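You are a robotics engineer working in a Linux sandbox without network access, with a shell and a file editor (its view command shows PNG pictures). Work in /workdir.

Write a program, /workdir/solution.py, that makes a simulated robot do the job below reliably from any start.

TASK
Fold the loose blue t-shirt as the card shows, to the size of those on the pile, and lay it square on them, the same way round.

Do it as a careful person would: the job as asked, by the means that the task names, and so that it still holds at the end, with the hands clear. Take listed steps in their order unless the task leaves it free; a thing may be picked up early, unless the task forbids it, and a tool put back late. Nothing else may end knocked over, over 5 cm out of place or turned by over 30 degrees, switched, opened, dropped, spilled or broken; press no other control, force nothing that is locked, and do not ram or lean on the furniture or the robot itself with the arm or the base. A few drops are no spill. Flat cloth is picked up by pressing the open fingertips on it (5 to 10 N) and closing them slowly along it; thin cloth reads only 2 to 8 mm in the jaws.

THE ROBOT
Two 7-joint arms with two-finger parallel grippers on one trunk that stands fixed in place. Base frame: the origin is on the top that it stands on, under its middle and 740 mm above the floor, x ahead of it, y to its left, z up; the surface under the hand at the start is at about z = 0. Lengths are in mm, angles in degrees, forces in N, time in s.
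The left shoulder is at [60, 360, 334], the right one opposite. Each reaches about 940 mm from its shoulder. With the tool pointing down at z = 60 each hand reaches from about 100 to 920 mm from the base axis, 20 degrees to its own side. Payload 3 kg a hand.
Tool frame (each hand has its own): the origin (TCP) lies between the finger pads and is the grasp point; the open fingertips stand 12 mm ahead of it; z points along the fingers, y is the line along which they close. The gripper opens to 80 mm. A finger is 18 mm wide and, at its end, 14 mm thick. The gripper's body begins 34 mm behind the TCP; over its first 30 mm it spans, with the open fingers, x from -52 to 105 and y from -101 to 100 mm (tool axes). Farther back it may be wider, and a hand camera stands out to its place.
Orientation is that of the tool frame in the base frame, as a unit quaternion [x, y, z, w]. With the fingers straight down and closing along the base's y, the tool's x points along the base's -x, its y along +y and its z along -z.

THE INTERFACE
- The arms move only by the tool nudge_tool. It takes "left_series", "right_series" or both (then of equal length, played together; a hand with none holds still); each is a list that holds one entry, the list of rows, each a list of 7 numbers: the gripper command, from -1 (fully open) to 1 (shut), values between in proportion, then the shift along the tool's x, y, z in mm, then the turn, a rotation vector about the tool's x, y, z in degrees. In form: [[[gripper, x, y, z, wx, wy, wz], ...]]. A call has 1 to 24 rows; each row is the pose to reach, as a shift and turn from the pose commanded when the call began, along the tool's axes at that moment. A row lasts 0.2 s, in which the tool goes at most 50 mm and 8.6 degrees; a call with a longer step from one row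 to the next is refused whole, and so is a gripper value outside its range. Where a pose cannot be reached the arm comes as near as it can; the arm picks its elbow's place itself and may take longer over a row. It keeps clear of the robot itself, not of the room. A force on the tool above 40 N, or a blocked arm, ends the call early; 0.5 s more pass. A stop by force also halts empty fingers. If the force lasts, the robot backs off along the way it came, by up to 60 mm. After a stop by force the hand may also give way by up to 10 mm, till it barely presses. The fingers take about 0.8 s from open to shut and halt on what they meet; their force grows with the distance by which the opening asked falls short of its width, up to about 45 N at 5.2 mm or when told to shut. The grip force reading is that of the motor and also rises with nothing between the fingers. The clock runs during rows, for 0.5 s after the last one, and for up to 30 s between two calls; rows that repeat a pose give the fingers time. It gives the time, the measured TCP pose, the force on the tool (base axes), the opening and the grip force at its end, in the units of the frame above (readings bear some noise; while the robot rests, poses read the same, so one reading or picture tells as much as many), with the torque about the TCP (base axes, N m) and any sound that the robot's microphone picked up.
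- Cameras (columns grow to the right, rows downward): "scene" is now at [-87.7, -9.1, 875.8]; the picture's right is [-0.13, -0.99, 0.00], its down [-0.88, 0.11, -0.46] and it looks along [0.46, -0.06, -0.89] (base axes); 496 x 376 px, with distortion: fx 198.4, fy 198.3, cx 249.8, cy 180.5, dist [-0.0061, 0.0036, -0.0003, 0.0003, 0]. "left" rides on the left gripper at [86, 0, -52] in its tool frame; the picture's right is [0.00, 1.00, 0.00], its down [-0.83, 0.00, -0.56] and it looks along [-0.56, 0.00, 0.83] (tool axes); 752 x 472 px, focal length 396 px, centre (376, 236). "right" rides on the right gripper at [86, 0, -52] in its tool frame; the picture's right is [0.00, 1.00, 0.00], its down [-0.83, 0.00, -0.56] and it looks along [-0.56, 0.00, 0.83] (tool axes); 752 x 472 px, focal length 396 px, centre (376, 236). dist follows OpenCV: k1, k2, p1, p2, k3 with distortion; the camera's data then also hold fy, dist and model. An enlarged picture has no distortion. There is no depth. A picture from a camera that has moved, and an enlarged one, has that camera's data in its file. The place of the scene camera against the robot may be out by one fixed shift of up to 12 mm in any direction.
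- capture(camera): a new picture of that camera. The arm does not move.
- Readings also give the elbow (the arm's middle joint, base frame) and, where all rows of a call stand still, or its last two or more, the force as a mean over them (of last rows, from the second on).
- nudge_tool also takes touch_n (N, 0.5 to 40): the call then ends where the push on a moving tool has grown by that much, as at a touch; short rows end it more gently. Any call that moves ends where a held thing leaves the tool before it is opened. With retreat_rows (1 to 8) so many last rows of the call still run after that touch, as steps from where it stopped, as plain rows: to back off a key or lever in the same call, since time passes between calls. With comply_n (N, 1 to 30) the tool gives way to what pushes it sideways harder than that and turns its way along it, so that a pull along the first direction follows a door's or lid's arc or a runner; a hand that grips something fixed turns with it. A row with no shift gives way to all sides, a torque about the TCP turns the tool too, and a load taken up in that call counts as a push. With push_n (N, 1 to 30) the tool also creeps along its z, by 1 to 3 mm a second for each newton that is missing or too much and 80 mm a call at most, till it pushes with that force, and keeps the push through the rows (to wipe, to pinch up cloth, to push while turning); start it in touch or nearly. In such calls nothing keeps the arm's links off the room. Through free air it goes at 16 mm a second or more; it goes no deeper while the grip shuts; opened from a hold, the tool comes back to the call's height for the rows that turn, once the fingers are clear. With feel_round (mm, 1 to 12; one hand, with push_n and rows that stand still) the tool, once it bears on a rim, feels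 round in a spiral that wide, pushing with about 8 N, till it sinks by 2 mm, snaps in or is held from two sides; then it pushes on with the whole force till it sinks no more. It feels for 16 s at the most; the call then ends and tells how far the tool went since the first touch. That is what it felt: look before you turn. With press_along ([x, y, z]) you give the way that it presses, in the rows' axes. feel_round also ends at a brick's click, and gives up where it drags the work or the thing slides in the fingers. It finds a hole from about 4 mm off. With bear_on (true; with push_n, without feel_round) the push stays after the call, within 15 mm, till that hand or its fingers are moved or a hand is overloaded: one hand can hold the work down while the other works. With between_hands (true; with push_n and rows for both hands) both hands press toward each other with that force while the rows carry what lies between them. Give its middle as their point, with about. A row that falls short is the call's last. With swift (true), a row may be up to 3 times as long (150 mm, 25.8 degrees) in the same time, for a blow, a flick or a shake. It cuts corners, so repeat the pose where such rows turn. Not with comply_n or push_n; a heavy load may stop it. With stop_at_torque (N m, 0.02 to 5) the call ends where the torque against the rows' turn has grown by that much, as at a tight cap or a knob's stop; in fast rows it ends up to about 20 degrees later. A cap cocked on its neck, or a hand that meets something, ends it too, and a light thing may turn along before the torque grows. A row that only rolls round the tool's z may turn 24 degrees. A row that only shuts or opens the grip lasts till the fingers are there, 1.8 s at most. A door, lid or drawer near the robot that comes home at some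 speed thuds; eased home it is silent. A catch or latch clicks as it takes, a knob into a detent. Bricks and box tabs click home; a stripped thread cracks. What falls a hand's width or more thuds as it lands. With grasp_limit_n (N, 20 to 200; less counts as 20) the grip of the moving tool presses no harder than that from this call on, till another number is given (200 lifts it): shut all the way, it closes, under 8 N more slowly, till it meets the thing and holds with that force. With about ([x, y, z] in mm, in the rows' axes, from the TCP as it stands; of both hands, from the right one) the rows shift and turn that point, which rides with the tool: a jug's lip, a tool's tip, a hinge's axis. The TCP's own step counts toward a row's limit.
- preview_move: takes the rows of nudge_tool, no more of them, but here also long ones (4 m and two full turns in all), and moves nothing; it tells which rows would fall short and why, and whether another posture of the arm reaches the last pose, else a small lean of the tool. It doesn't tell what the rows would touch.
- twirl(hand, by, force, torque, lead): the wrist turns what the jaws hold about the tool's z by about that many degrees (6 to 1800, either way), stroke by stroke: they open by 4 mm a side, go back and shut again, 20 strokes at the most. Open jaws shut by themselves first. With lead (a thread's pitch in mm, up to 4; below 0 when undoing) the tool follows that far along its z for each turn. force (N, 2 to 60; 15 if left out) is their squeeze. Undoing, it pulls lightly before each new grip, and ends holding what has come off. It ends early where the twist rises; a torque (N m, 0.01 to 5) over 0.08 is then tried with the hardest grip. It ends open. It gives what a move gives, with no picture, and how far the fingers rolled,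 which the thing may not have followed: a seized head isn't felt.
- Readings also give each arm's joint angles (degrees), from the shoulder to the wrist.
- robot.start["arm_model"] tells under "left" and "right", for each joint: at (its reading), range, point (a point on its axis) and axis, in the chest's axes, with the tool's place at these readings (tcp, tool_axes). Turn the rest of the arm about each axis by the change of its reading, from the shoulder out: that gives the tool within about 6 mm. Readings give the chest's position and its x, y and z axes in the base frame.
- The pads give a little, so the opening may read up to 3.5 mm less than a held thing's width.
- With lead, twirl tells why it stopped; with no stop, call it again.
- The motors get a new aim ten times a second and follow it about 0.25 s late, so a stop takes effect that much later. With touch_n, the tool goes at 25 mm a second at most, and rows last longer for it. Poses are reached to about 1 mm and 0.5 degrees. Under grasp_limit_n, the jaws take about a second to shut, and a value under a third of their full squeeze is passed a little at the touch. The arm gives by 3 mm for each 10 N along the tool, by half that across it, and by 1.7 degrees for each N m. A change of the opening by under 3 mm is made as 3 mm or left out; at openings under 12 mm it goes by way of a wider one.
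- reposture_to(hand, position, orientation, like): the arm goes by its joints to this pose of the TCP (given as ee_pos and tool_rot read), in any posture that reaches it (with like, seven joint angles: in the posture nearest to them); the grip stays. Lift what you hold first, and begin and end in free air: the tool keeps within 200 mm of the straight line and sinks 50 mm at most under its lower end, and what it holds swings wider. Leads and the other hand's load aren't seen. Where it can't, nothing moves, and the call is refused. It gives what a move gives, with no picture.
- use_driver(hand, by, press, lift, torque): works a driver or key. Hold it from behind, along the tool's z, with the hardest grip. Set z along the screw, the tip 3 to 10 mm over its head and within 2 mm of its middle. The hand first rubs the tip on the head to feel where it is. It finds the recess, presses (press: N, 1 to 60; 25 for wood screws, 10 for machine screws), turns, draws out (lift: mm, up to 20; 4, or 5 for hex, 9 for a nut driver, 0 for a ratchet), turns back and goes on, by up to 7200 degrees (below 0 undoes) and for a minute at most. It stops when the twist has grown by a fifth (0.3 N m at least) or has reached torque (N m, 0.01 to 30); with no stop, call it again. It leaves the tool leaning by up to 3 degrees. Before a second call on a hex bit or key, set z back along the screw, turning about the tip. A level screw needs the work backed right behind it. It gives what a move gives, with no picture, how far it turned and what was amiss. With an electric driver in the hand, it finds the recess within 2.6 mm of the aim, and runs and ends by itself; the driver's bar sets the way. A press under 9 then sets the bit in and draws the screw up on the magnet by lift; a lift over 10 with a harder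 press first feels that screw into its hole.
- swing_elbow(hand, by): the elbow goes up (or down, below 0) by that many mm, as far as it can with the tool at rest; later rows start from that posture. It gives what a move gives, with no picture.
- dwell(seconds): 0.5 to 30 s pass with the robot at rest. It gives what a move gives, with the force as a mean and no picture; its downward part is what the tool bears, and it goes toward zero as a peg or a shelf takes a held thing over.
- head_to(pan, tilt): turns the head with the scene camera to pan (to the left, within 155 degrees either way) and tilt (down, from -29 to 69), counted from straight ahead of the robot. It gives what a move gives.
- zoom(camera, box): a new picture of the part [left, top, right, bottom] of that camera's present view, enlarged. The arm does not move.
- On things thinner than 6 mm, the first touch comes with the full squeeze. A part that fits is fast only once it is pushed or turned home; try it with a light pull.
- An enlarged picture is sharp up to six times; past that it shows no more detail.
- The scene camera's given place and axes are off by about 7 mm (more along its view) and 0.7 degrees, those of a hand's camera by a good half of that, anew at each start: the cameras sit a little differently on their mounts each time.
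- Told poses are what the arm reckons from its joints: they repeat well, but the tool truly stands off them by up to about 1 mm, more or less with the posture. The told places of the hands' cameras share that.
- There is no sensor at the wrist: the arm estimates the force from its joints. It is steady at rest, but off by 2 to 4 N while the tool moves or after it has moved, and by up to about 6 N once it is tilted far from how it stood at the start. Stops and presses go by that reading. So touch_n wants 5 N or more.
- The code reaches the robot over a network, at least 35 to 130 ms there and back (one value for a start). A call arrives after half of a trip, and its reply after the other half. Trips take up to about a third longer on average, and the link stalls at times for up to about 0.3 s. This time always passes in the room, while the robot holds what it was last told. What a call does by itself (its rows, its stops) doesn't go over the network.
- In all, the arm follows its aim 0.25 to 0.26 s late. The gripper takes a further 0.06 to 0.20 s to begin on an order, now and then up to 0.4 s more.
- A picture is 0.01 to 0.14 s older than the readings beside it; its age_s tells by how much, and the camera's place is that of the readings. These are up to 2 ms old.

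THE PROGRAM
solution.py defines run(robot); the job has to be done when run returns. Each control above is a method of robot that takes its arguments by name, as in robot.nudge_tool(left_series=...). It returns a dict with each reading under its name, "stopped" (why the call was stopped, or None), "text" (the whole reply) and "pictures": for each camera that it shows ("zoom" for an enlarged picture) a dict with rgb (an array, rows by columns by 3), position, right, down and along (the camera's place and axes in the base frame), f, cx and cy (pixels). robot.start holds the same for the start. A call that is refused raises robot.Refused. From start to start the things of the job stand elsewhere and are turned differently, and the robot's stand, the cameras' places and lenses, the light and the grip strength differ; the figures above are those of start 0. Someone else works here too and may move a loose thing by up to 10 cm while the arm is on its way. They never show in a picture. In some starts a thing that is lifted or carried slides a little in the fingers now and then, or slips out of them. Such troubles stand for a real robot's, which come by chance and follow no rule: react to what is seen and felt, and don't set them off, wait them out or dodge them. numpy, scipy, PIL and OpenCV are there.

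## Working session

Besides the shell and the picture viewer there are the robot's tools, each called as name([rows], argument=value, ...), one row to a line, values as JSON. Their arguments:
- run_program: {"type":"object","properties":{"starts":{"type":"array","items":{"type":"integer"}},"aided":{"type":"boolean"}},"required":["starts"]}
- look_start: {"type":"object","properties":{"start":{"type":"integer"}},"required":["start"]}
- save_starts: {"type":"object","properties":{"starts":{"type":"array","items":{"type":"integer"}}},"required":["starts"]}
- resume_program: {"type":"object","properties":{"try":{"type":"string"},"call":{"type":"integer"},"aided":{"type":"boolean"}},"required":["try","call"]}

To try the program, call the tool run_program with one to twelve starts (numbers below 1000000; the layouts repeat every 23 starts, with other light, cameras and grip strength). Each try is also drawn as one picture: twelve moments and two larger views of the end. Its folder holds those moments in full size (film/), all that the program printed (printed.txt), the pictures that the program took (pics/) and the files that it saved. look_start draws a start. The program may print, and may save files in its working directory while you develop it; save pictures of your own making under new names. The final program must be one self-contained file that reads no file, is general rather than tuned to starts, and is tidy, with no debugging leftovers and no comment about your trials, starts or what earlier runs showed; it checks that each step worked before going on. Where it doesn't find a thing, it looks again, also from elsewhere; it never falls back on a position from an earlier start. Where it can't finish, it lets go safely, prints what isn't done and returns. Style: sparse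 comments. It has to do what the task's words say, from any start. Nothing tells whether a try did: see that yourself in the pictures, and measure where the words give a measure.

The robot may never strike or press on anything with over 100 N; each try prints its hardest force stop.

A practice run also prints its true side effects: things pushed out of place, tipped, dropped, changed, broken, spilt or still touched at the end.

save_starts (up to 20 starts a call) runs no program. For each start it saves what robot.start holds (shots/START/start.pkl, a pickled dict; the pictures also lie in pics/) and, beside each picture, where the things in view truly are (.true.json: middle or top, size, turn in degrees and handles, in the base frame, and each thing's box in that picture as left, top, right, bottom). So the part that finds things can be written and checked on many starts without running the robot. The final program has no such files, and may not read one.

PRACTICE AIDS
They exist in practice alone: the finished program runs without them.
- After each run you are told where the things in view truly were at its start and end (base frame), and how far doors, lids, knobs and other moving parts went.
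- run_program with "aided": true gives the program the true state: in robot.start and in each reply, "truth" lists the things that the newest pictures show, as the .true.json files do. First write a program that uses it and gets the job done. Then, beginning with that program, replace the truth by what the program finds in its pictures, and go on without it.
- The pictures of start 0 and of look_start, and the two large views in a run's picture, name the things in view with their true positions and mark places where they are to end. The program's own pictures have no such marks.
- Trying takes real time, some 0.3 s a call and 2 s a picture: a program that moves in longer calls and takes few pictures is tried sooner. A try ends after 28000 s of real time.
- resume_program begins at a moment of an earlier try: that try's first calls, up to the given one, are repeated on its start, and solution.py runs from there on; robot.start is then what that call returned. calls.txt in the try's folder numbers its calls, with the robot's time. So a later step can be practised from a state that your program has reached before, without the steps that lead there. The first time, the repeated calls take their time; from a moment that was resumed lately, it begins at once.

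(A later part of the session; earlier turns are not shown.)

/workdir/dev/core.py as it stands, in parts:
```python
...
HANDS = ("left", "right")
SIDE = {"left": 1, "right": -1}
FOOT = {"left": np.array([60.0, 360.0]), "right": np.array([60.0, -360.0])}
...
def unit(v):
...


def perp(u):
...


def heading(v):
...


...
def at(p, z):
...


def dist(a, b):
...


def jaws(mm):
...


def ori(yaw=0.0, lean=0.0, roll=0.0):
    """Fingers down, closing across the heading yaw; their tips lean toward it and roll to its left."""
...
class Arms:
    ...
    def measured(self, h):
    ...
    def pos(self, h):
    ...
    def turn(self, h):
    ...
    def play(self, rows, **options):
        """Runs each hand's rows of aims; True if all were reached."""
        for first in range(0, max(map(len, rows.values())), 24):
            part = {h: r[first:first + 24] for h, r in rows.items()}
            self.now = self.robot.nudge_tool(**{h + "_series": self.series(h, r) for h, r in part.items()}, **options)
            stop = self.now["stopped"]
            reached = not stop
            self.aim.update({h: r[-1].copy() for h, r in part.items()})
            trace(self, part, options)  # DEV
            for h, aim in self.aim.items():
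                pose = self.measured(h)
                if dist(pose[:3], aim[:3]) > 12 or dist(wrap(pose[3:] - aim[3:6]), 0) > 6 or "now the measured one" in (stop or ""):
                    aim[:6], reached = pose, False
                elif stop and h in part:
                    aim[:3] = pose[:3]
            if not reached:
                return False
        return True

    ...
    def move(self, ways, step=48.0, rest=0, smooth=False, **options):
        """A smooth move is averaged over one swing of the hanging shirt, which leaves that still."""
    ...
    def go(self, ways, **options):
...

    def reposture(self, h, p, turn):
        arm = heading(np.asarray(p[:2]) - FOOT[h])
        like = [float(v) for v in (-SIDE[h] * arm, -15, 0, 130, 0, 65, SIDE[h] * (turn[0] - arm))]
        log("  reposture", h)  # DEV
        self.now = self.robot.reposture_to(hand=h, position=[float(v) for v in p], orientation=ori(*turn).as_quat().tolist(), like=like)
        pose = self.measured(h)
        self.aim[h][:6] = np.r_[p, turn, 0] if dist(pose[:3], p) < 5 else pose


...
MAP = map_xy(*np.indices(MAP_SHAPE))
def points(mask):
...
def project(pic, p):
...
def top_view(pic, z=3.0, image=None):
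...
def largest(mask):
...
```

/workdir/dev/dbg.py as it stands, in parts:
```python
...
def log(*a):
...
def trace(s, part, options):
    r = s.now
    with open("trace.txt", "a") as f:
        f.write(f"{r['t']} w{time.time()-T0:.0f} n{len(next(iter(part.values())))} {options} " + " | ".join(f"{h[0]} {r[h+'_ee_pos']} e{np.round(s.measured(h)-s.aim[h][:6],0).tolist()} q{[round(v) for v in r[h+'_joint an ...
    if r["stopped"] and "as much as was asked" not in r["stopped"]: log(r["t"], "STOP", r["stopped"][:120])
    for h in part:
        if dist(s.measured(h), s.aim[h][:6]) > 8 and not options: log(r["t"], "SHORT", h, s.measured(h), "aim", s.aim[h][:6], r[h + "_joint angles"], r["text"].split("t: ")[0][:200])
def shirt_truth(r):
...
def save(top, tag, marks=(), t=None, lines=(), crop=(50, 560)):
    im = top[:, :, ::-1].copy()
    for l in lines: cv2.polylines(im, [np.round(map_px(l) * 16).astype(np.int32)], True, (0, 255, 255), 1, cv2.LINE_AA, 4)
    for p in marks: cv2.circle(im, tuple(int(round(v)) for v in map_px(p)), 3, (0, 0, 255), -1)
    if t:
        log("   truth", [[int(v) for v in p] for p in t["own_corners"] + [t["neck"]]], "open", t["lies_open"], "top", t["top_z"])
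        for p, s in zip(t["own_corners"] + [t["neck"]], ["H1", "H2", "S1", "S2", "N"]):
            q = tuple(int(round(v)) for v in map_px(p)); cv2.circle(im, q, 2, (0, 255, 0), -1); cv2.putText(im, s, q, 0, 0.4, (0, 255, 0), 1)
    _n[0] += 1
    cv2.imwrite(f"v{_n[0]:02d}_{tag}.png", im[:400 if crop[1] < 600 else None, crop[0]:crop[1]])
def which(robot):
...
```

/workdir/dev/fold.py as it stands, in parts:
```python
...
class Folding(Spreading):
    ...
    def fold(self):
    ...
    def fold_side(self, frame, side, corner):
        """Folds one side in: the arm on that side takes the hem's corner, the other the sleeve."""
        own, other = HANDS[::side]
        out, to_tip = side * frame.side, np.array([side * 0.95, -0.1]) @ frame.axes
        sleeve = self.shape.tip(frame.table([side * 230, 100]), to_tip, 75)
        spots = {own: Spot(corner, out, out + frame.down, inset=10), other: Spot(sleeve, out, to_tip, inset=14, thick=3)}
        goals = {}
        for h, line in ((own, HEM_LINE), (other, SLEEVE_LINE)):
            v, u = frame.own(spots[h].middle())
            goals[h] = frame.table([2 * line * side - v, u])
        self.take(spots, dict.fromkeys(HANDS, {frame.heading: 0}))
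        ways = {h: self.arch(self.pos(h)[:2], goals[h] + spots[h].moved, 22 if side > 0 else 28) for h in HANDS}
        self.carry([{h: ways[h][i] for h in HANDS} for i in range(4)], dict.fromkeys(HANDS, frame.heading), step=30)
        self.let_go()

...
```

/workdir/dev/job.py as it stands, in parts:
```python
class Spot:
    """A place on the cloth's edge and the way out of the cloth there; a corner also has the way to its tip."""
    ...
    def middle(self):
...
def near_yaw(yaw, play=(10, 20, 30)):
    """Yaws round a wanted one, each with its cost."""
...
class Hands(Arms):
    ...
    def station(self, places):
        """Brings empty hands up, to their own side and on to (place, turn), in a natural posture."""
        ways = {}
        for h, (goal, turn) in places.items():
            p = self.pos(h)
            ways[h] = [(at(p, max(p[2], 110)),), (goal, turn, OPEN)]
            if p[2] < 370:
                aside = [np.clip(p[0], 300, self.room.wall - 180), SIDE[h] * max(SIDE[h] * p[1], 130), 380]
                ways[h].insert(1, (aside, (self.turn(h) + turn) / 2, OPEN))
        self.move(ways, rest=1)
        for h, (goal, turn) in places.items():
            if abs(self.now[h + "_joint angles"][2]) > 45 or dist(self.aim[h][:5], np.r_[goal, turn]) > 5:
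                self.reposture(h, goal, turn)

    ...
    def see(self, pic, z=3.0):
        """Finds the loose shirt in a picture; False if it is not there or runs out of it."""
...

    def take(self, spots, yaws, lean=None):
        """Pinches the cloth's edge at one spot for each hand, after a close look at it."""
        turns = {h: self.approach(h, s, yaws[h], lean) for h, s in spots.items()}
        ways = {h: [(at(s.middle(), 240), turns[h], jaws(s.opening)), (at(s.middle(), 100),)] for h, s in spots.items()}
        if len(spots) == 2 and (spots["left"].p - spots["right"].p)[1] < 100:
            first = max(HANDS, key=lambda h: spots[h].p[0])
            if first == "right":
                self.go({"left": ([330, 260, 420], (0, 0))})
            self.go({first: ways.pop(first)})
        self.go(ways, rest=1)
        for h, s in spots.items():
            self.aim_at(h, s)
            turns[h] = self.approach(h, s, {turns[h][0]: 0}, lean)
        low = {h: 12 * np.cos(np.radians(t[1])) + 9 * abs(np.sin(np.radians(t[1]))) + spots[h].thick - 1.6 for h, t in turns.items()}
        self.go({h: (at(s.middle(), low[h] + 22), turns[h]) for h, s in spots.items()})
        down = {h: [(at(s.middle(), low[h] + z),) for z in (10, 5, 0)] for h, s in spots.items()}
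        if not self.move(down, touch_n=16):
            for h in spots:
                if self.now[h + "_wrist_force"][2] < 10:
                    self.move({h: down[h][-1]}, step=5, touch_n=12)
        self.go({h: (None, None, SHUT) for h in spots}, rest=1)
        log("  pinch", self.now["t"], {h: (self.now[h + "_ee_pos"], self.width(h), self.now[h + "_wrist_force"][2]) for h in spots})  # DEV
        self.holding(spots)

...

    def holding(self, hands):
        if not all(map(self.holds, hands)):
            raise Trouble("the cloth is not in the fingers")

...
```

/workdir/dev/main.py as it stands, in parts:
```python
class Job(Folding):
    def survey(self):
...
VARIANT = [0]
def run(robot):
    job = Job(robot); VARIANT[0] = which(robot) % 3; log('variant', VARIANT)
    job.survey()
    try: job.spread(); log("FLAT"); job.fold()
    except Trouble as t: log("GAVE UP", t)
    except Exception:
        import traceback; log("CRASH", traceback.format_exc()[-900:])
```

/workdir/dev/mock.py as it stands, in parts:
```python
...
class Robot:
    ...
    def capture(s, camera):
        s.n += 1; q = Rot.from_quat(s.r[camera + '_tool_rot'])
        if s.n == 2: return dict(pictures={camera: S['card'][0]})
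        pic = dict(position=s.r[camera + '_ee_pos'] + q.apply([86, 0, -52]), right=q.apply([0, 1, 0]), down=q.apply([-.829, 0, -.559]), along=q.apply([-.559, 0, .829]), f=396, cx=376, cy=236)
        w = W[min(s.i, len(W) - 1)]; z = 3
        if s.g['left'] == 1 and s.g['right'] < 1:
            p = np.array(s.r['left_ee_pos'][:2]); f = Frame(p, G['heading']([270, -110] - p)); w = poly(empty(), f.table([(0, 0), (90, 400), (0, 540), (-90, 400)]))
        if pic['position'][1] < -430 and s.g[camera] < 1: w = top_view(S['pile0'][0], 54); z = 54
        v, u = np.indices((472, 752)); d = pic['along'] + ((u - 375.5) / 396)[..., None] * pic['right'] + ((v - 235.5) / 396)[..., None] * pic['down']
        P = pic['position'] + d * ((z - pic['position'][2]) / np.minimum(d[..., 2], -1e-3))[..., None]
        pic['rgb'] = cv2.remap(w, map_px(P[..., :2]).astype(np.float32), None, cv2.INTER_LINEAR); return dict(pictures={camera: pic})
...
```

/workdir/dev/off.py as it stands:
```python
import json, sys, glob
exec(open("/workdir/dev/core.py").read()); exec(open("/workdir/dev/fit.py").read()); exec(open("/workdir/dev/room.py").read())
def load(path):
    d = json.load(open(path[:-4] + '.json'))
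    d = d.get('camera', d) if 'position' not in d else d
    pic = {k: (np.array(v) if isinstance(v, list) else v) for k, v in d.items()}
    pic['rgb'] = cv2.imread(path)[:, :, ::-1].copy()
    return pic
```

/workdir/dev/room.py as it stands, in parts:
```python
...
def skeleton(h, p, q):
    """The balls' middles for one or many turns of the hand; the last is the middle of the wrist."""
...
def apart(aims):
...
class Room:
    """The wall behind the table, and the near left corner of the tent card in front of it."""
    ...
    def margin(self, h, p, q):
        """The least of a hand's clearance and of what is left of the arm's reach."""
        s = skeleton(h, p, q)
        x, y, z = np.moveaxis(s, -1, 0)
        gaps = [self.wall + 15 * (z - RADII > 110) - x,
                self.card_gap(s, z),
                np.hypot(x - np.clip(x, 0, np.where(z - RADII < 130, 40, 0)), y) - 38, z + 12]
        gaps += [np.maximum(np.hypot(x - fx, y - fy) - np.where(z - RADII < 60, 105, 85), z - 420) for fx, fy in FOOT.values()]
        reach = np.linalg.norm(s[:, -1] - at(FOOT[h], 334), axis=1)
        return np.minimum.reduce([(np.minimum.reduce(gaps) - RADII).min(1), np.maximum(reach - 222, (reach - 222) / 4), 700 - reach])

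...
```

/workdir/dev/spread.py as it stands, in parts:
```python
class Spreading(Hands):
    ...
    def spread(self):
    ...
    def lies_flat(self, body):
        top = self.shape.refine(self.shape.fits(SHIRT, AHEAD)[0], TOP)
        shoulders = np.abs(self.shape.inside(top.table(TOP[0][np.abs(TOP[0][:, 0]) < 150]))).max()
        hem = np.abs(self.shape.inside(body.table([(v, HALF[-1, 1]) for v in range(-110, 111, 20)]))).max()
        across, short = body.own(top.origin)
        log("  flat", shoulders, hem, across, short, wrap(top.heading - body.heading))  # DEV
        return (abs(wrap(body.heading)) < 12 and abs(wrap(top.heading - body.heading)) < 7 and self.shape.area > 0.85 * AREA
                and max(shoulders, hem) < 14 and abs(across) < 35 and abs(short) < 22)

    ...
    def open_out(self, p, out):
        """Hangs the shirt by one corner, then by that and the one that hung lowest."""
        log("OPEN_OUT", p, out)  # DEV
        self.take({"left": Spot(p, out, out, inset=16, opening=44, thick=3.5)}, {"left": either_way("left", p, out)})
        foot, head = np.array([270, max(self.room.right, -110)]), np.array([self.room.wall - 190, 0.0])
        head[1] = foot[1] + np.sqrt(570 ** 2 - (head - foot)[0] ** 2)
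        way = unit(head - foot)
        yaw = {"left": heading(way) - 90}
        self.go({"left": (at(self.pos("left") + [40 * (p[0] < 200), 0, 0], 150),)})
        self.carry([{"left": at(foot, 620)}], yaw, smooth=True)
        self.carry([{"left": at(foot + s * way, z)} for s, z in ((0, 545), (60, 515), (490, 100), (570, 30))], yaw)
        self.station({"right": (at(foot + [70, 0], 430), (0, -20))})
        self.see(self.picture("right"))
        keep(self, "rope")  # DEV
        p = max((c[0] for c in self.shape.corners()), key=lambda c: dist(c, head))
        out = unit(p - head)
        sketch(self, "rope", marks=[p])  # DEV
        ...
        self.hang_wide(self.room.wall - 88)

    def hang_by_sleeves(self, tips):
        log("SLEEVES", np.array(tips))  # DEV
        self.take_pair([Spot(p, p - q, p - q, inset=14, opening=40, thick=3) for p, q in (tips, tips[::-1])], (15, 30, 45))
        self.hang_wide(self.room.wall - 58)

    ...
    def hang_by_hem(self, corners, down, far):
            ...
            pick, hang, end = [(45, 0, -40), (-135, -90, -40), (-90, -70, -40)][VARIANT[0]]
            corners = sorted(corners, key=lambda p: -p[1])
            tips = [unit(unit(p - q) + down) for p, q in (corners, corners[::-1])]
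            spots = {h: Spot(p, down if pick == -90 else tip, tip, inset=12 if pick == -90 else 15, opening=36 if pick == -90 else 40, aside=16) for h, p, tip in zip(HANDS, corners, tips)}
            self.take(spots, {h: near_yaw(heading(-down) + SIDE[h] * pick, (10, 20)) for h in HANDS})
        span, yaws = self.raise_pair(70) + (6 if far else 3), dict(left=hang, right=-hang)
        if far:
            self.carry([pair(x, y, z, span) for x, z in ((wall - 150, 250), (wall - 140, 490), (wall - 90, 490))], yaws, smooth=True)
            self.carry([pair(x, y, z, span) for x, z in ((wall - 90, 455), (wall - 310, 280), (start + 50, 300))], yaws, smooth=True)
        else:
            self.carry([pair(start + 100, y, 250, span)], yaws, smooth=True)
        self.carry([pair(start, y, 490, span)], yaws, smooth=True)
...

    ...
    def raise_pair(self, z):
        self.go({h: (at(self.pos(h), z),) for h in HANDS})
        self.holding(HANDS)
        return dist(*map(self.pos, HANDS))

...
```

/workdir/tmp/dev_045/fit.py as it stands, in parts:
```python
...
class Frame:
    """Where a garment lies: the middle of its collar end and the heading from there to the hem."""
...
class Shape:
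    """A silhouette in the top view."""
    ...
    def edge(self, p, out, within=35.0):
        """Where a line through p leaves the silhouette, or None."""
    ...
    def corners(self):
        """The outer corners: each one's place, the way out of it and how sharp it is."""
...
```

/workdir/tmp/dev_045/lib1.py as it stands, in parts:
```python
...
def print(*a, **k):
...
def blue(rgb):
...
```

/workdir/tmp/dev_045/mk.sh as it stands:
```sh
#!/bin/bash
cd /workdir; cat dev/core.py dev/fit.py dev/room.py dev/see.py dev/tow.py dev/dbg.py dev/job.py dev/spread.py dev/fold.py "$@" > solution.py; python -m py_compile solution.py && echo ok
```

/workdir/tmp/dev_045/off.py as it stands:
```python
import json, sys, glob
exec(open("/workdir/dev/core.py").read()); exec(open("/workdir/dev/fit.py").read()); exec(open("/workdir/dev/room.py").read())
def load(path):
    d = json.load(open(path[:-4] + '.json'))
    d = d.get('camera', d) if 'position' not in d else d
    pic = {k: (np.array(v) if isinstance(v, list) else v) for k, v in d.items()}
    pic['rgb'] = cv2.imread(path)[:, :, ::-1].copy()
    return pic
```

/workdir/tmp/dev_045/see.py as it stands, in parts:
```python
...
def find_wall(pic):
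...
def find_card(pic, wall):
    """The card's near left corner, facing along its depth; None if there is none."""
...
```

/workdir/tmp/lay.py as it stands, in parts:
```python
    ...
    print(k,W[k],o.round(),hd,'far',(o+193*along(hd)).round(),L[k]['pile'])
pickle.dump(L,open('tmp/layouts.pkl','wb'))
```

```bash
cd /workdir
python - <<'E'
s=open('dev/room.py').read()
s=s.replace("np.maximum(reach - 222, (reach - 222) / 4), 700 - reach","0.4 * (reach - 235), 700 - reach")
open('dev/room.py','w').write(s)

s=open('dev/core.py').read()
s=s.replace('''    def reposture(self, h, p, turn):
        arm = heading(np.asarray(p[:2]) - FOOT[h])
        like = [float(v) for v in (-SIDE[h] * arm, -15, 0, 130, 0, 65, SIDE[h] * (turn[0] - arm))]
        log("  reposture", h)  # DEV
''','''    def posture(self, h, p, turn):
        """Joint angles from which the elbow stays upright as the arm swings in to its work."""
        inward = -SIDE[h] * heading(np.asarray(p[:2]) - FOOT[h])
        twist = np.clip(0.5 * (inward - 30), -20, 10)
        return [float(v) for v in (inward - twist, -15, twist, 130, 0, 65, inward + SIDE[h] * turn[0])]

    def reposture(self, h, p, turn):
        like = self.posture(h, p, turn)
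''')
s=s.replace('''        pose = self.measured(h)
        self.aim[h][:6] = np.r_[p, turn, 0]''','''        open("trace.txt", "a").write(f"{self.now['t']} repost {h} {self.now[h + '_ee_pos']} q{[round(v) for v in self.now[h + '_joint angles']]}\\n")  # DEV
        pose = self.measured(h)
        self.aim[h][:6] = np.r_[p, turn, 0]''')
open('dev/core.py','w').write(s)

s=open('dev/job.py').read()
s=s.replace('''            if abs(self.now[h + "_joint angles"][2]) > 45 or dist(self.aim[h][:5], np.r_[goal, turn]) > 5:''','''            if abs(self.now[h + "_joint angles"][2] - self.posture(h, goal, turn)[2]) > 12 or dist(self.aim[h][:5], np.r_[goal, turn]) > 5:''')
s=s.replace('''    def take(self, spots, yaws, lean=None):''','''    def take(self, spots, yaws, lean=None, via=None):''')
s=s.replace('''        ways = {h: [(at(s.middle(), 240), turns[h], jaws(s.opening)),''','''        ways = {h: [(at(s.middle(), 240) if via is None else via, turns[h], jaws(s.opening)),''')
s=s.replace('''    def holding(self, hands):''','''    def lift(self, hands, z):
        ways = {h: [(self.pos(h) + [0, 0, 8],), (at(self.pos(h), z),)] for h in hands}
        if not self.move(ways):
            self.go(ways, step=15)
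        self.holding(hands)

    def holding(self, hands):''')
open('dev/job.py','w').write(s)

s=open('dev/spread.py').read()
a=s.index('        if far:\n            self.take_pair'); b=s.index('        if far:\n            self.carry')
s=s[:a]+'''        corners = sorted(corners, key=lambda p: -p[1])
        outs = dict(zip(HANDS, np.outer((1, -1), unit(corners[0] - corners[1]))))
        if far:
            spots = {h: Spot(p, outs[h], outs[h] + down) for h, p in zip(HANDS, corners)}
        else:
            spots = {h: Spot(p, outs[h] + down, outs[h] + down, inset=15, opening=40) for h, p in zip(HANDS, corners)}
        pick, hang, end = (0, 0, 0) if far else (-135, -90, -40)
        self.take(spots, {h: near_yaw(heading(outs["left"]) - 90 + SIDE[h] * pick, (10, 20)) for h in HANDS})
        span, yaws = self.raise_pair(70) + (6 if far else 3), dict(left=hang, right=-hang)
'''+s[b:]
s=s.replace('''        self.go({h: (at(self.pos(h), z),) for h in HANDS})
        self.holding(HANDS)
''','''        self.lift(HANDS, z)
''')
s=s.replace("< 150]))).max()","< 110]))).max()").replace("and abs(across) < 35 and abs(short) < 22)","and abs(across) < 35 and -35 < short < 20)")
open('dev/spread.py','w').write(s)

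s=open('dev/fold.py').read()
s=s.replace('''        self.take(spots, dict.fromkeys(HANDS, {frame.heading: 0}))
''','''        yaws = dict.fromkeys(HANDS, {frame.heading: 0})
        self.go({own: (at(corner - 60 * frame.down, 400), (frame.heading, 0))})
        self.take({other: spots[other]}, yaws, via=[sleeve[0] + 20, 0, 130])
        self.take({own: spots[own]}, yaws)
''')
open('dev/fold.py','w').write(s)
s=open('dev/main.py').read()
s=s.replace("VARIANT[0] = which(robot) % 3; log('variant', VARIANT)","")
open('dev/main.py','w').write(s)
s=open('dev/dbg.py').read()
s=s.replace('''r[h + "_joint angles"], r["text"].split("t: ")[0][:200])''','''r[h + "_joint angles"], " / ".join(l for l in r["text"].split("\\n") if ": " not in l[:22])[:300])''')
open('dev/dbg.py','w').write(s)
E
dev/mk.sh dev/main.py; for k in 3 4; do python dev/mock.py $k runs/045_start14/k04_s2.pkl flat half strip pack; grep -vE "^  (hem|fine|pinch)" tmp/mock/log.txt | cut -c1-150 | awk '!/take/ || ++n%2==0' | tail -22; done; grep -n "111\.[0-9] s\|11[0-9].. s" runs/046_start1/calls.txt
```

```text
ok
room 678.0 [445.0, -500.7] -5.85
  sleeves []
5.2 STATE 0 area 0.2 up True hem None sleeves False
OPEN_OUT [142.0, 32.0] [-0.1, 1.0]
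  take left [144.9, 17.0] [-173.7, 12.0] 16.59
  take right [287.8, -69.7] [-22.3, 0.0] 18.8
  span 500
  sleeves [0.0, 0.31]
49.0 STATE 1 area 0.75 up True hem 182.05 sleeves False
HEM [[343.1, -106.3], [327.3, 228.9]]
  take right [353.3, -95.2] [137.7, 0.0] 29.22
  take right [351.4, -93.9] [137.7, 0.0] 29.02
  span 316.78
  sleeves [1.0, 0.06, 0.01, 1.0]
74.6 STATE 2 area 1.0 up False hem 1.59 sleeves True
  flat 2.69 1.39 0.29 -0.29 0.1
FLAT
  take right [250.8, 258.9] [1.6, 0.0] 18.53
  take left [594.5, 179.4] [1.6, 0.0] 29.51
  edges [103.9, -204.8] [103.8, -254.4] [103.2, -173.6] [104.3, -174.1] [104.2, -174.1]
  take left [263.8, -242.7] [1.6, 0.0] 36.07
GAVE UP the cloth is not where it was
room 738.0 [459.1, -347.6] -10.88
  sleeves []
5.0 STATE 0 area 0.21 up True hem None sleeves False
OPEN_OUT [210.0, -10.0] [-0.2, 1.0]
  take left [216.2, -23.3] [12.5, 0.0] 36.71
  take right [290.9, -72.3] [-29.2, 0.0] 18.77
  span 500
  sleeves [0.0]
43.6 STATE 1 area 0.75 up True hem 182.05 sleeves False
HEM [[343.1, -106.3], [327.3, 228.9]]
  take right [353.3, -95.2] [137.7, 0.0] 29.22
  take right [351.4, -93.9] [137.7, 0.0] 29.02
  span 316.78
  sleeves [1.0, 0.04, 1.0]
68.8 STATE 2 area 1.0 up False hem 1.56 sleeves True
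  flat 2.7 1.51 0.13 -0.39 0.13
FLAT
  take right [310.8, 258.8] [1.5, 0.0] 56.0
  take left [654.5, 179.4] [1.5, 0.0] 29.52
  edges [104.0, -204.8] [103.8, -254.4] [103.2, -173.5] [104.5, -174.0] [104.1, -172.4]
  take left [323.8, -242.7] [1.5, 0.0] 56.0
GAVE UP the cloth is not where it was
53:53 111.3 s nudge_tool
54:54 111.5 s capture
55:55 116.0 s nudge_tool
56:56 116.2 s capture
57:57 116.4 s capture
58:58 117.7 s nudge_tool
59:59 119.2 s nudge_tool
```

```bash
cd /workdir; sed -i "s/if s.g\['left'\] == 1 and s.g\['right'\] < 1:/if s.g['left'] == 1 and s.g['right'] < 1 and s.r['left_ee_pos'][1] > 280:/" dev/mock.py; python dev/mock.py 3 runs/045_start14/k04_s2.pkl flat half strip pack; tail -6 tmp/mock/log.txt
```

```text
  take right [604.0, -146.2] [1.6, 0.0] 19.98
  pinch 113.0 {'right': ([604.1, -146.0, 12.8], 3, 0.0)}
  edges [103.9, -104.5] [103.8, -102.9] [103.2, -103.5] [104.3, -104.1] [104.2, -104.3]
  strip 473.0
  take left [186.4, 90.5] [-133.4, 30.0] -9.88
GAVE UP the cloth is out of reach
```

resume_program(try="046_start1", call=53, aided=true)

```text
start 1: the program ran to its end; ended at 240 s after 61 calls; force stops 1, the hardest at 48 N; side effects: crew shirt is still touched; picture: runs/047_start1/film.png
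truly, at the start (base frame, mm): blue t-shirt middle [180.0, -105.0, 26.0], its own corners (two of the hem, then the upper outer ends) [[121.0, -112.0, 6.0], [159.0, -74.0, 2.0], [181.0, -140.0, 1.0], [219.0, 36.0, 7.0]], the middle of its top edge [229.0, -79.0, 2.0], 20% lying open; folding card middle [557.0, -654.0, 133.0], turned -104.0 degrees; folded blue t-shirt middle [181.0, -579.0, 52.0], turned -71.0 degrees
truly, at the end (base frame, mm): blue t-shirt middle [573.0, 9.0, 15.0], its own corners (two of the hem, then the upper outer ends) [[685.0, 30.0, 6.0], [681.0, -28.0, 11.0], [531.0, -48.0, 10.0], [560.0, 91.0, 10.0]], the middle of its top edge [688.0, -16.0, 22.0], 26% lying open
```

```bash
cd /workdir; grep -vE "^  hem" runs/047_start1/log.txt | cut -c1-200 | awk '!/take/ || ++n%2==0'; grep repost runs/047_start1/trace.txt; ls runs/047_start1/*.pkl; python dev/big.py 4 130 740 -310 330 0.62 3 runs/047_start1/k*.pkl
```

```text
room 720.0 [515.5, -421.6] -13.5
  sleeves [0.67, 0.67]
117.9 STATE 0 area 1.02 up False hem -1.41 sleeves False
   truth [[672, 139, 5], [659, -154, 14], [292, -245, 10], [323, 261, 3], [202, 14, 2]] open 0.96 top 26.0
  flat 16.49 3.46 13.04 -14.97 -1.66
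HEM [[668.7, 147.9], [661.6, -173.0]]
  take right [646.3, -160.6] [-1.3, 0.0] 19.66
  fine left [6.0, 4.0] [7.5, 1.5]
  fine right [8.0, 10.0] [13.4, 14.5]
  take right [659.8, -146.1] [-1.3, 12.0] 18.52
  pinch 131.8 {'left': ([658.4, 136.9, 15.6], 3.8, 3.6), 'right': ([660.3, -144.2, 16.6], 4.2, 0.4)}
  span 289.84
  sleeves [0.73, 0.26, 0.16, 0.72]
154.7 STATE 1 area 0.99 up False hem -1.52 sleeves True
   truth [[662, 151, 14], [653, -153, 19], [288, -171, 1], [316, 164, 9], [187, 18, 3]] open 0.92 top 32.0
  flat 13.62 2.61 6.86 -17.39 -1.1
FLAT
  fine right [14.0, 8.0] [28.0, 11.8]
  take right [371.4, 218.5] [-2.3, 0.0] 56.0
  pinch 166.3 {'right': ([372.1, 219.0, 15.1], 3.8, 4.3)}
  fine left [6.0, 10.0] [10.6, 7.6]
  take left [651.5, 153.0] [-2.3, 0.0] 14.5
  pinch 173.5 {'left': ([649.5, 153.0, 14.2], 3.4, 4.4)}
   truth [[660, 54, 15], [659, -138, 17], [293, -169, 1], [319, 74, 13], [192, 27, 2]] open 0.74 top 31.0
  edges [105.0, -186.8] [102.5, -215.9] [102.6, -166.6] [106.4, -162.8] [110.1, -161.1]
  fine left [4.0, 10.0] [10.8, 9.9]
  take left [270.4, -189.2] [-2.3, 0.0] 56.0
  pinch 197.7 {'left': ([268.0, -189.1, 14.8], 3.4, -0.8)}
  fine right [8.0, 6.0] [20.5, 23.6]
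  take right [651.6, -128.3] [-2.3, 6.0] 20.39
  pinch 208.6 {'right': ([652.0, -127.4, 15.8], 6.5, 3.2)}
   truth [[660, 40, 15], [655, -23, 13], [289, 2, 13], [317, 73, 13], [190, 17, 2]] open 0.5 top 40.0
  edges [97.0, -86.7] [96.5, -88.4] [96.6, -90.5] [98.4, -92.1] [100.1, -89.0]
  strip 503.0
  take right [195.1, -58.4] [132.7, 30.0] 0.53
  fine left [22.0, 18.0] [19.4, 15.5]
  fine right [14.0, 4.0] [12.7, 6.3]
  take right [207.8, -52.1] [132.7, 30.0] 5.19
  pinch 235.0 {'left': ([222.4, 111.9, 20.1], 2.3, 1.3), 'right': ([208.7, -52.0, 19.1], 3.4, 5.5)}
  span 164.92 43.1
  tight left [677.3, 94.5, 32.0] [-42.3, 28.0] -16.25
240.2 STOP stopped in row 14 (left hand): the force on the tool passed its limit at 48 N (the readings are from after the stop); th
240.2 SHORT left [668.9, 95.2, 37.9, -43.3, 28.0, -0.1] aim [677.3, 94.5, 32.0, -42.3, 28.0, 0.0] [5.9, 44.3, 18.9, 115.1, 13.8, -3.4, -40.6] left joints allow a turn about the tool's z of: [230.0, -1
GAVE UP a move fell short
117.9 repost right [359.9, -420.5, 430.2] q[-10, -47, -1, 145, 0, 82, -11]
154.7 repost right [360.4, -419.5, 429.4] q[-10, -47, -1, 145, -1, 82, -10]
187.1 repost right [359.7, -420.4, 429.7] q[-10, -47, -1, 145, -1, 82, -10]
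222.9 repost right [359.9, -419.9, 429.4] q[-10, -47, -1, 145, -1, 82, -10]
runs/047_start1/k01_s0.pkl
runs/047_start1/k02_s1.pkl
runs/047_start1/k03_side.pkl
runs/047_start1/k04_side.pkl
```

View /workdir/tmp/m.png

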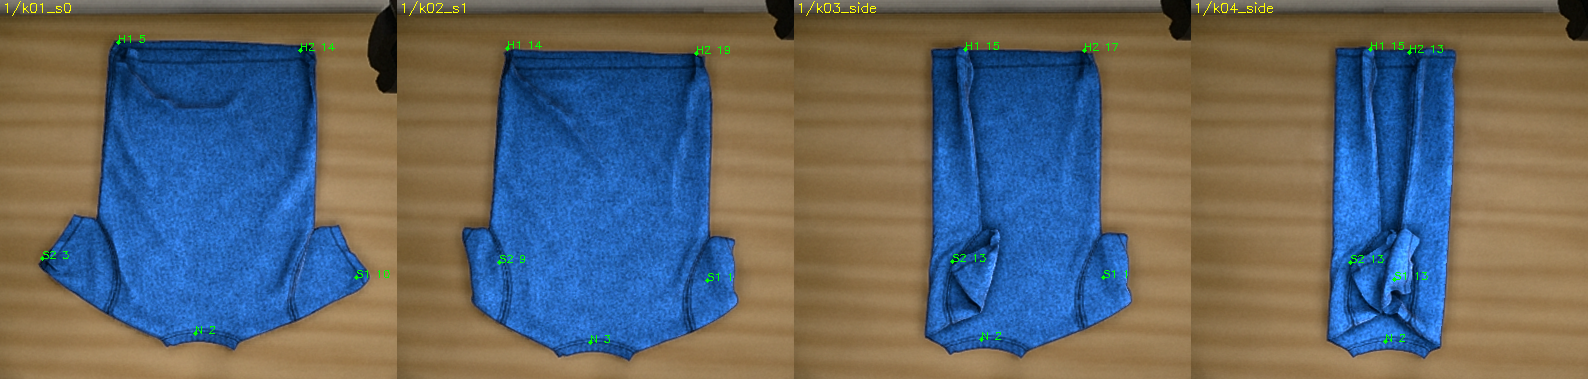

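```bash
cd /workdir; tail -7 runs/047_start1/trace.txt | sed 's/ e\[[^]]*\]//g' | cut -c1-230; grep -n "L - 50\|L-50\|- 50" dev/e2[3-7].py dev/f*.py | head -5; cat > tmp/t21.py <<'E'
exec(open('/workdir/dev/off.py').read())
R=Room(680,Frame((440,-500),0))
def reach(h,p,yaw,lean): return np.linalg.norm(skeleton(h,np.array(p,float),ori(yaw,lean))[0,-1]-at(FOOT[h],334))
def ap(x,z,sp,yaw,lean): return apart({'left':np.array([x,sp/2,z,yaw,lean]),'right':np.array([x,-sp/2,z,-yaw,lean])})
print('pick: yaw lean -> reach at x=150,180,210 | apart span 170, 185')
for yaw in (-135,-120,-105,-90):
    for lean in (-6,0,10,20,30): print(yaw,lean,[round(reach('left',(x,88,18),yaw,lean)) for x in (150,180,210)],[round(reach('left',(x,88,100),yaw,lean)) for x in (150,)],[round(ap(180,18,sp,yaw,lean)) for sp in (170,185)],round(R.margin('left',np.array([150,88,18.]),ori(yaw,lean))[0]))
print('end')
for yaw in (-60,-50,-40,-30,-20):
    print(yaw,[(lean,round(R.margin('left',np.array([680-70,88,30.]),ori(yaw,lean))[0]),round(ap(600,30,176,yaw,lean))) for lean in (20,28,36,44)])
E
python tmp/t21.py
```

```text
221.9 w727 n17 {} l [430.6, 69.8, 620.7] q[20, 9, 12, 62, 16, 131, 41] w80.2 g0.0 F[0.2, -0.8, -0.6] | r [359.4, -420.1, 429.4] q[-5, -47, -5, 145, -4, 82, -7] w79.8 g0.1 F[1.5, -1.2, -0.9]
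222.9 repost right [359.9, -419.9, 429.4] q[-10, -47, -1, 145, -1, 82, -10]
228.2 w733 n22 {} l [203.0, 97.0, 101.5] q[89, -8, -35, 169, 63, 29, -143] w39.9 g0.1 F[-0.1, -0.1, 0.3] | r [194.9, -58.5, 100.6] q[19, -4, 43, 164, 79, 31, -144] w39.5 g0.1 F[-1.5, -0.1, -0.7]
229.6 w737 n2 {} l [223.0, 111.9, 41.0] q[88, 12, -35, 162, 84, 38, -165] w39.9 g0.1 F[-0.1, 1.7, -0.5] | r [208.1, -51.8, 40.6] q[18, 17, 41, 157, 85, 18, -159] w39.5 g0.1 F[0.3, -1.2, -1.0]
233.2 w757 n3 {'touch_n': 16} l [222.4, 111.8, 19.7] q[-5, 24, 51, 162, 69, 12, -161] w39.9 g0.0 F[-1.7, 0.4, 1.8] | r [207.9, -52.4, 19.2] q[19, 23, 40, 154, 90, 14, -166] w39.5 g0.0 F[0.2, 0.5, 5.0]
235.0 w772 n2 {} l [222.4, 111.9, 20.1] q[-5, 24, 52, 162, 69, 12, -161] w2.3 g23.1 F[-1.6, 0.2, 1.3] | r [208.7, -52.0, 19.1] q[19, 23, 40, 154, 89, 14, -165] w3.4 g22.8 F[1.0, 1.8, 5.5]
240.2 w821 n14 {} l [668.9, 95.2, 37.9] q[6, 44, 19, 115, 14, -3, -41] w2.3 g22.7 F[-2.8, 0.1, 0.5] | r [656.0, -72.2, 37.0] q[24, 43, 8, 110, 57, 0, -67] w3.0 g22.7 F[2.3, -0.1, 0.0]
dev/f2.py:57:    S = L - 50
dev/fold.py:67:        path = [pair(*((left + right) / 2 + t * (length - 50) * frame.down), z, dist(left, right) + 2, heading(left - right) - 90) for t, z in steps]
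pick: yaw lean -> reach at x=150,180,210 | apart span 170, 185
-135 -6 [233, 242, 252] [211] [-5, 10] -1
-135 0 [225, 235, 247] [200] [4, 19] -4
-135 10 [219, 230, 243] [190] [19, 34] -6
-135 20 [222, 233, 248] [190] [34, 49] -5
-135 30 [227, 240, 255] [195] [48, 63] -3
-120 -6 [237, 245, 256] [215] [4, 19] 1
-120 0 [225, 235, 247] [200] [34, 49] -4
-120 10 [214, 225, 238] [182] [53, 68] -8
-120 20 [216, 226, 238] [179] [71, 86] -8
-120 30 [221, 230, 242] [184] [88, 103] -6
-105 -6 [239, 248, 259] [218] [-2, 13] 2
-105 0 [225, 235, 247] [200] [54, 69] -4
-105 10 [210, 220, 233] [176] [84, 99] -10
-105 20 [214, 222, 232] [171] [105, 120] -8
-105 30 [225, 229, 237] [185] [126, 141] -4
-90 -6 [241, 250, 262] [221] [-3, 12] 2
-90 0 [225, 235, 247] [200] [54, 69] -4
-90 10 [207, 217, 229] [171] [82, 97] -11
-90 20 [212, 219, 229] [161] [104, 119] -9
-90 30 [243, 241, 244] [201] [126, 141] 3
end
-60 [(20, -14, 77), (28, -10, 90), (36, -6, 103), (44, -3, 115)]
-50 [(20, -4, 52), (28, 2, 64), (36, 6, 75), (44, 2, 85)]
-40 [(20, 8, 29), (28, 14, 39), (36, 16, 49), (44, 2, 57)]
-30 [(20, 20, 8), (28, 27, 16), (36, 16, 24), (44, 2, 30)]
-20 [(20, 33, -9), (28, 29, -3), (36, 16, 2), (44, 2, 6)]
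```

```bash
cd /workdir; python - <<'E'
import cv2,numpy as np,pickle
ims=[]
for k in (0,1,5,9,14,20):
    s=pickle.load(open(f'shots/{k}/start.pkl','rb'))
    S=pickle.load(open(f'runs/041_start{k%12}/survey.pkl','rb'))
    ims.append(np.hstack([np.asarray(p['rgb'])[330:,130:620,::-1] for p in (s['pictures']['left'],s['pictures']['right'],S['over'][0])]))
cv2.imwrite('tmp/m.png',np.vstack(ims))
exec(open('dev/core.py').read())
pic=dict(position=np.array([86,0,-52.]),right=np.array([0,1.,0]),down=np.array([-.829,0,-.559]),along=np.array([-.559,0,.829]),f=396,cx=376,cy=236)
print(project(pic,[(x,y,12) for x in (-9,9) for y in (-40,40,54)]))
p=s['pictures']['left']; q=Rot.from_quat(s['left_tool_rot']).inv(); print(q.apply(p['position']-np.array(s['left_ee_pos'])),q.apply(p['along']),p['f'],p['cx'],p['cy'],[pickle.load(open(f'shots/{k}/start.pkl','rb'))['pictures']['left']['f'] for k in range(6)])
E
```

```text
[[226.29266397 395.81955238]
 [524.70733603 395.81955238]
 [576.92990364 395.81955238]
 [210.66998096 351.11589611]
 [540.33001904 351.11589611]
 [598.02052571 351.11589611]]
[ 85.7  -0.4 -52.4] [-5.633e-01  7.000e-04  8.263e-01] 396.1 376.0 236.0 [396.1, 396.1, 396.1, 396.1, 396.1, 396.1]
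```

View /workdir/tmp/m.png

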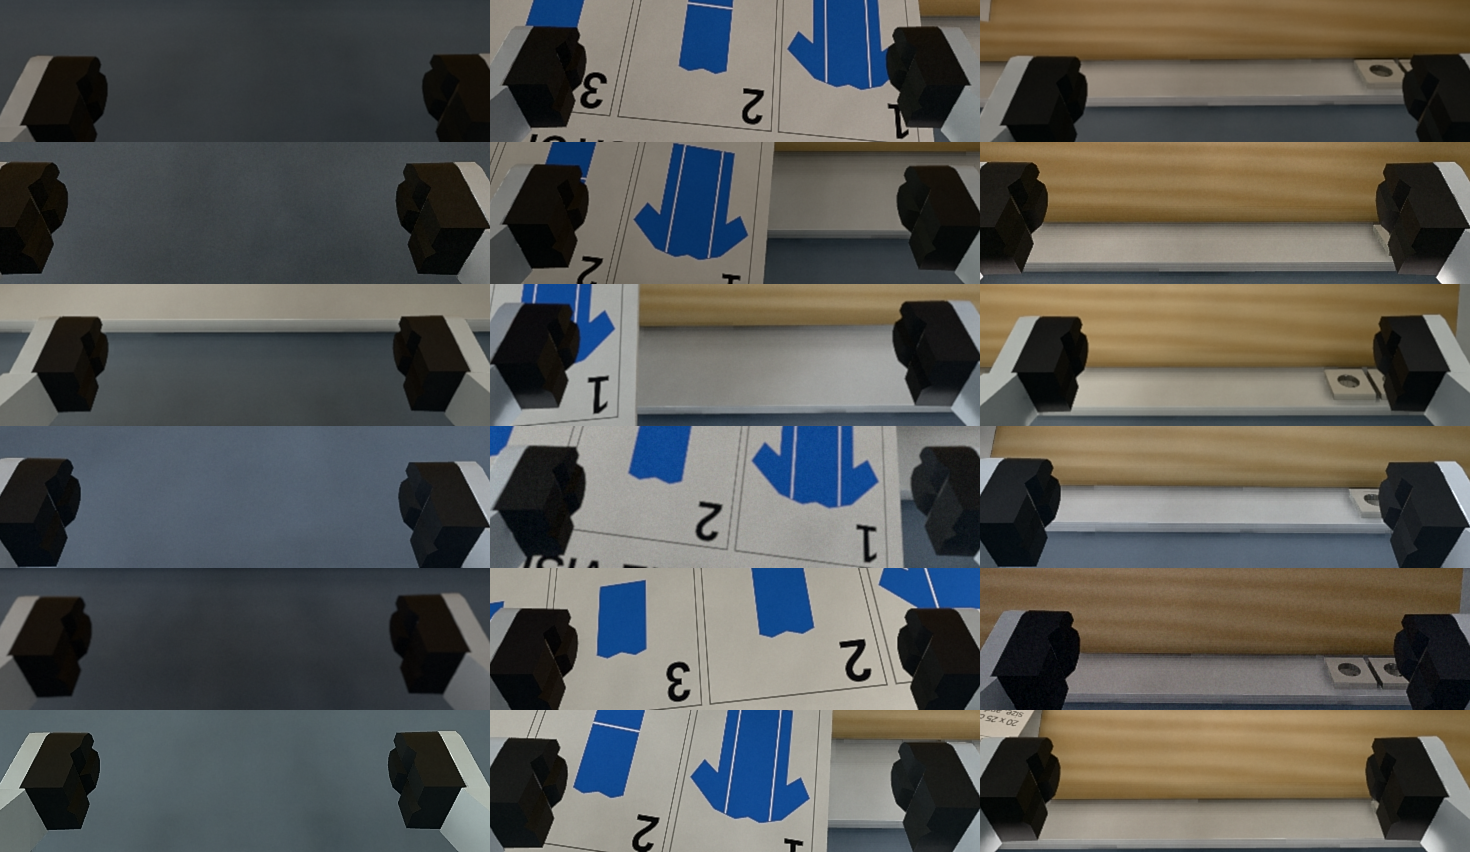

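```bash
cd /workdir; cat > tmp/t22.py <<'E'
exec(open('/workdir/dev/off.py').read()); exec(open('/workdir/dev/see.py').read()); import pickle
np.set_printoptions(suppress=True,precision=1,linewidth=150)
def pads(pic):
    light = cv2.GaussianBlur(np.asarray(pic["rgb"]).max(2).astype(np.float32), (0, 0), 1.2)[320:440]
    found=[]
    for half in (light[:, 110:280], light[:, 641:471:-1]):
        pad, behind = np.percentile(half, [8, 70])
        dark = largest(ndi.binary_opening(half < pad + 0.35*(behind-pad), np.ones((9,9))))
        inner = np.nonzero(dark.any(0))[0].max()
        top = np.median(dark[:, inner-40:inner-18].argmax(0))
        found.append((265.5-inner, 320+top))
    return np.array(found)
if __name__=='__main__':
  A=[]
  for k in range(12):
    S=pickle.load(open(f'runs/041_start{k}/survey.pkl','rb')); s=pickle.load(open(f'shots/{k}/start.pkl','rb'))['pictures']
    print(k,*[pads(p).ravel() for p in (S['over'][0],s['left'])],'|',*[pads(p).ravel() for p in (S['card'][0],S['pile0'][0],s['right'])])
  for k in range(25):
    s=pickle.load(open(f'shots/{k}/start.pkl','rb'))['pictures']; A+=[pads(s['left']),pads(s['right'])]
  A=np.array(A); print(np.median(A,0),A.mean(0),A.std(0))
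E
python tmp/t22.py
```

```text
0 [139.5 387.  177.5 384.5] [138.5 387.  177.5 385. ] | [148.5 358.  150.5 358. ] [151.5 357.  151.5 357. ] [151.5 357.  151.5 358. ]
1 [179.5 351.  151.5 352. ] [179.5 353.  151.5 354. ] | [148.5 354.  161.5 355. ] [148.5 354.  161.5 355. ] [148.5 353.  162.5 354.5]
2 [146.5 374.  167.5 377. ] [146.5 373.  168.5 376. ] | [107.5 425.  149.5 356. ] [153.5 355.  149.5 356. ] [153.5 355.  148.5 356. ]
3 [151.5 347.  144.5 348. ] [152.5 347.  145.5 349. ] | [130.5 361.  170.5 359. ] [129.5 361.  171.5 359. ] [129.5 361.  171.5 358. ]
4 [163.5 367.  157.5 368. ] [163.5 367.  156.5 366. ] | [ 96.5 409.  165.5 367. ] [152.5 366.  166.5 367. ] [151.5 361.  166.5 367. ]
5 [139.5 363.  148.5 363. ] [137.5 363.  146.5 363. ] | [109.5 395.  158.5 348. ] [157.5 350.  158.5 348. ] [157.5 350.  157.5 348. ]
6 [153.5 350.  134.5 351. ] [152.5 350.  132.5 351. ] | [160.5 340.  139.5 340. ] [159.5 340.  139.5 340. ] [160.5 340.  139.5 340. ]
7 [177.5 366.  146.5 365. ] [177.5 366.  146.5 365. ] | [152.5 342.5 148.5 342. ] [153.5 342.  148.5 344. ] [153.5 343.  148.5 344. ]
8 [166.5 358.  141.5 358. ] [166.5 358.  140.5 356. ] | [156.5 389.  167.5 385. ] [156.5 389.  168.5 385. ] [155.5 389.  168.5 385. ]
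9 [166.5 363.  153.5 367. ] [166.5 364.  153.5 367. ] | [150.5 351.  175.5 351. ] [151.5 351.  176.5 351. ] [151.5 351.  176.5 351. ]
10 [136.5 361.  159.5 364. ] [136.5 362.  159.5 365. ] | [158.5 376.  160.5 376. ] [159.5 376.  160.5 376. ] [159.5 376.  161.5 376. ]
11 [153.5 358.  151.5 358. ] [153.5 359.  151.5 358. ] | [ 96.5 397.  143.5 362. ] [136.5 364.  144.5 361. ] [136.5 362.  144.5 361. ]
[[151.5 359. ]
 [152.5 358. ]] [[150.3 360.1]
 [153.3 361.2]] [[13.7 12.9]
 [16.5 15.4]]
```

```bash
cd /workdir; cat > tmp/t23.py <<'E'
exec(open('/workdir/tmp/t22.py').read().split("if __name__")[0])
def mount(found,f=396,Z=100):
    (l,lt),(r,rt)=found; depth=Z*304/(l+r)
    return np.array([(l-r)/2*depth/f,(123.5*Z-((lt+rt)/2-235.5)*depth)/f,Z-depth])
def fix(pic,d): return dict(pic,position=pic['position']+d@np.array([pic['right'],pic['down'],pic['along']]))
L=pickle.load(open('tmp/layouts.pkl','rb')); E=[]
for k in range(12):
    S=pickle.load(open(f'runs/041_start{k}/survey.pkl','rb')); s=pickle.load(open(f'shots/{k}/start.pkl','rb'))['pictures']
    dl,dr=mount(pads(s['left'])),mount(pads(s['right']))
    w=[find_wall(p) for p in (S['over'][0],fix(S['over'][0],dl))]
    c=[find_card(p,w[0]).origin-L[k]['card'][0] for p in (S['card'][0],fix(S['card'][0],dr))]
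    t=[t for t in S['over'][1] if t['name']=='blue t-shirt'][0]
    print(k,dl,dr,w,*c); E.append(np.r_[c[0],c[1]])
print(np.mean(E,0),np.std(E,0))
E=[]
for f in sorted(glob.glob('runs/04[56]_start*/k*_s[1-4].pkl')):
    d=pickle.load(open(f,'rb')); t=[t for t in d['truth'] if t['name']=='blue t-shirt'][0]; H=np.array(t['own_corners'][:2])
    if abs(H[0,0]-H[1,0])<25 and dist(*H)>328 and H[:,2].max()<10:
        e=[]
        for p in (d['pic'],fix(d['pic'],mount(pads(d['pic'])))):
            sh=Shape(largest(blue(top_view(p))&(MAP[...,1]>-380))); m=H.mean(0)[:2]; u=unit((H[0]-H[1])[:2]); n=perp(u)*np.sign((m-sh.points.mean(0))@perp(u))
            a=sh.edge(m,n); b=[sh.edge(m-40*n+s*170*u,s*u) for s in (1,-1)]
            e+=[(a-m)[0],((b[0]+b[1])/2-(m-40*n))[1]]
        print(f[5:],m[0],np.array(e)); E.append(e)
print(np.mean(E,0),np.std(E,0))
E
python tmp/t23.py
```

```text
0 [-4.7 -5.4  3.8] [ 0.   0.3 -0.3] [682.0, 674.0] [7.8 1.8] [8.5 3.7]
1 [3.2 3.8 8.2] [-1.7  2.   2.3] [720.0, 722.0] [0.8 5.1] [3.1 4. ]
2 [-2.7 -2.7  3.5] [ 0.6  0.7 -0.7] [734.0, 728.0] [2.6 3. ] [4.7 4.5]
3 [ 0.9  2.2 -2. ] [-5.4 -0.4 -1. ] [678.0, 680.0] [2.  4.4] [ 2.1 -0.6]
4 [ 0.8 -0.2  5. ] [-1.8  0.2  4.4] [738.0, 736.0] [3.8 5.8] [4.6 4. ]
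5 [-1.2 -3.3 -7. ] [0.  3.5 3.5] [728.0, 728.0] [-5.1 -1.5] [-1.1 -1.5]
6 [ 2.7  0.2 -6.7] [ 2.7  4.4 -1.3] [728.0, 730.0] [-7.1  0.2] [-0.2  4.3]
7 [3.7 0.4 6.2] [ 0.6  3.7 -0.7] [730.0, 728.0] [-4.7  0.5] [-1.4  1. ]
8 [3.3 0.8 1. ] [-1.5 -4.7  6.2] [738.0, 738.0] [ 9.6 10.6] [4.  8.6]
9 [1.6 0.  5. ] [-2.9  4.2  7.3] [680.0, 678.0] [1.6 7.1] [8.3 5.5]
10 [-3.  -2.  -2.7] [-0.2 -2.4  5.3] [732.0, 732.0] [5.4 2.4] [1.3 2.3]
11 [0.3 0.2 0.3] [-1.1 -3.2 -8.2] [730.0, 730.0] [10.5  6.4] [4.8 8.5]
[2.3 3.8 3.2 3.7] [5.5 3.3 3.1 3. ]
045_start14/k04_s2.pkl 333.0 [ -1.5 -12.5  -2.5 -11. ]
045_start17/k04_s2.pkl 336.5 [ -9.5  -5.5 -11.5  -5.5]
045_start18/k04_s2.pkl 299.0 [-8.5 -2.5 -6.5 -1.5]
045_start2/k08_s4.pkl 330.5 [-5.5  4.  -7.5  1.5]
046_start13/k04_s2.pkl 352.5 [-3.5  1.5 -3.5  3.5]
046_start2/k06_s3.pkl 331.0 [-2.5  2.5 -4.5  0.5]
046_start3/k07_s4.pkl 286.5 [-7.5 -2.5 -5.5 -1.5]
046_start5/k04_s2.pkl 340.0 [-3.5  5.5 -6.5  3. ]
[-5.2 -1.2 -6.  -1.4] [2.8 5.5 2.6 4.5]
```

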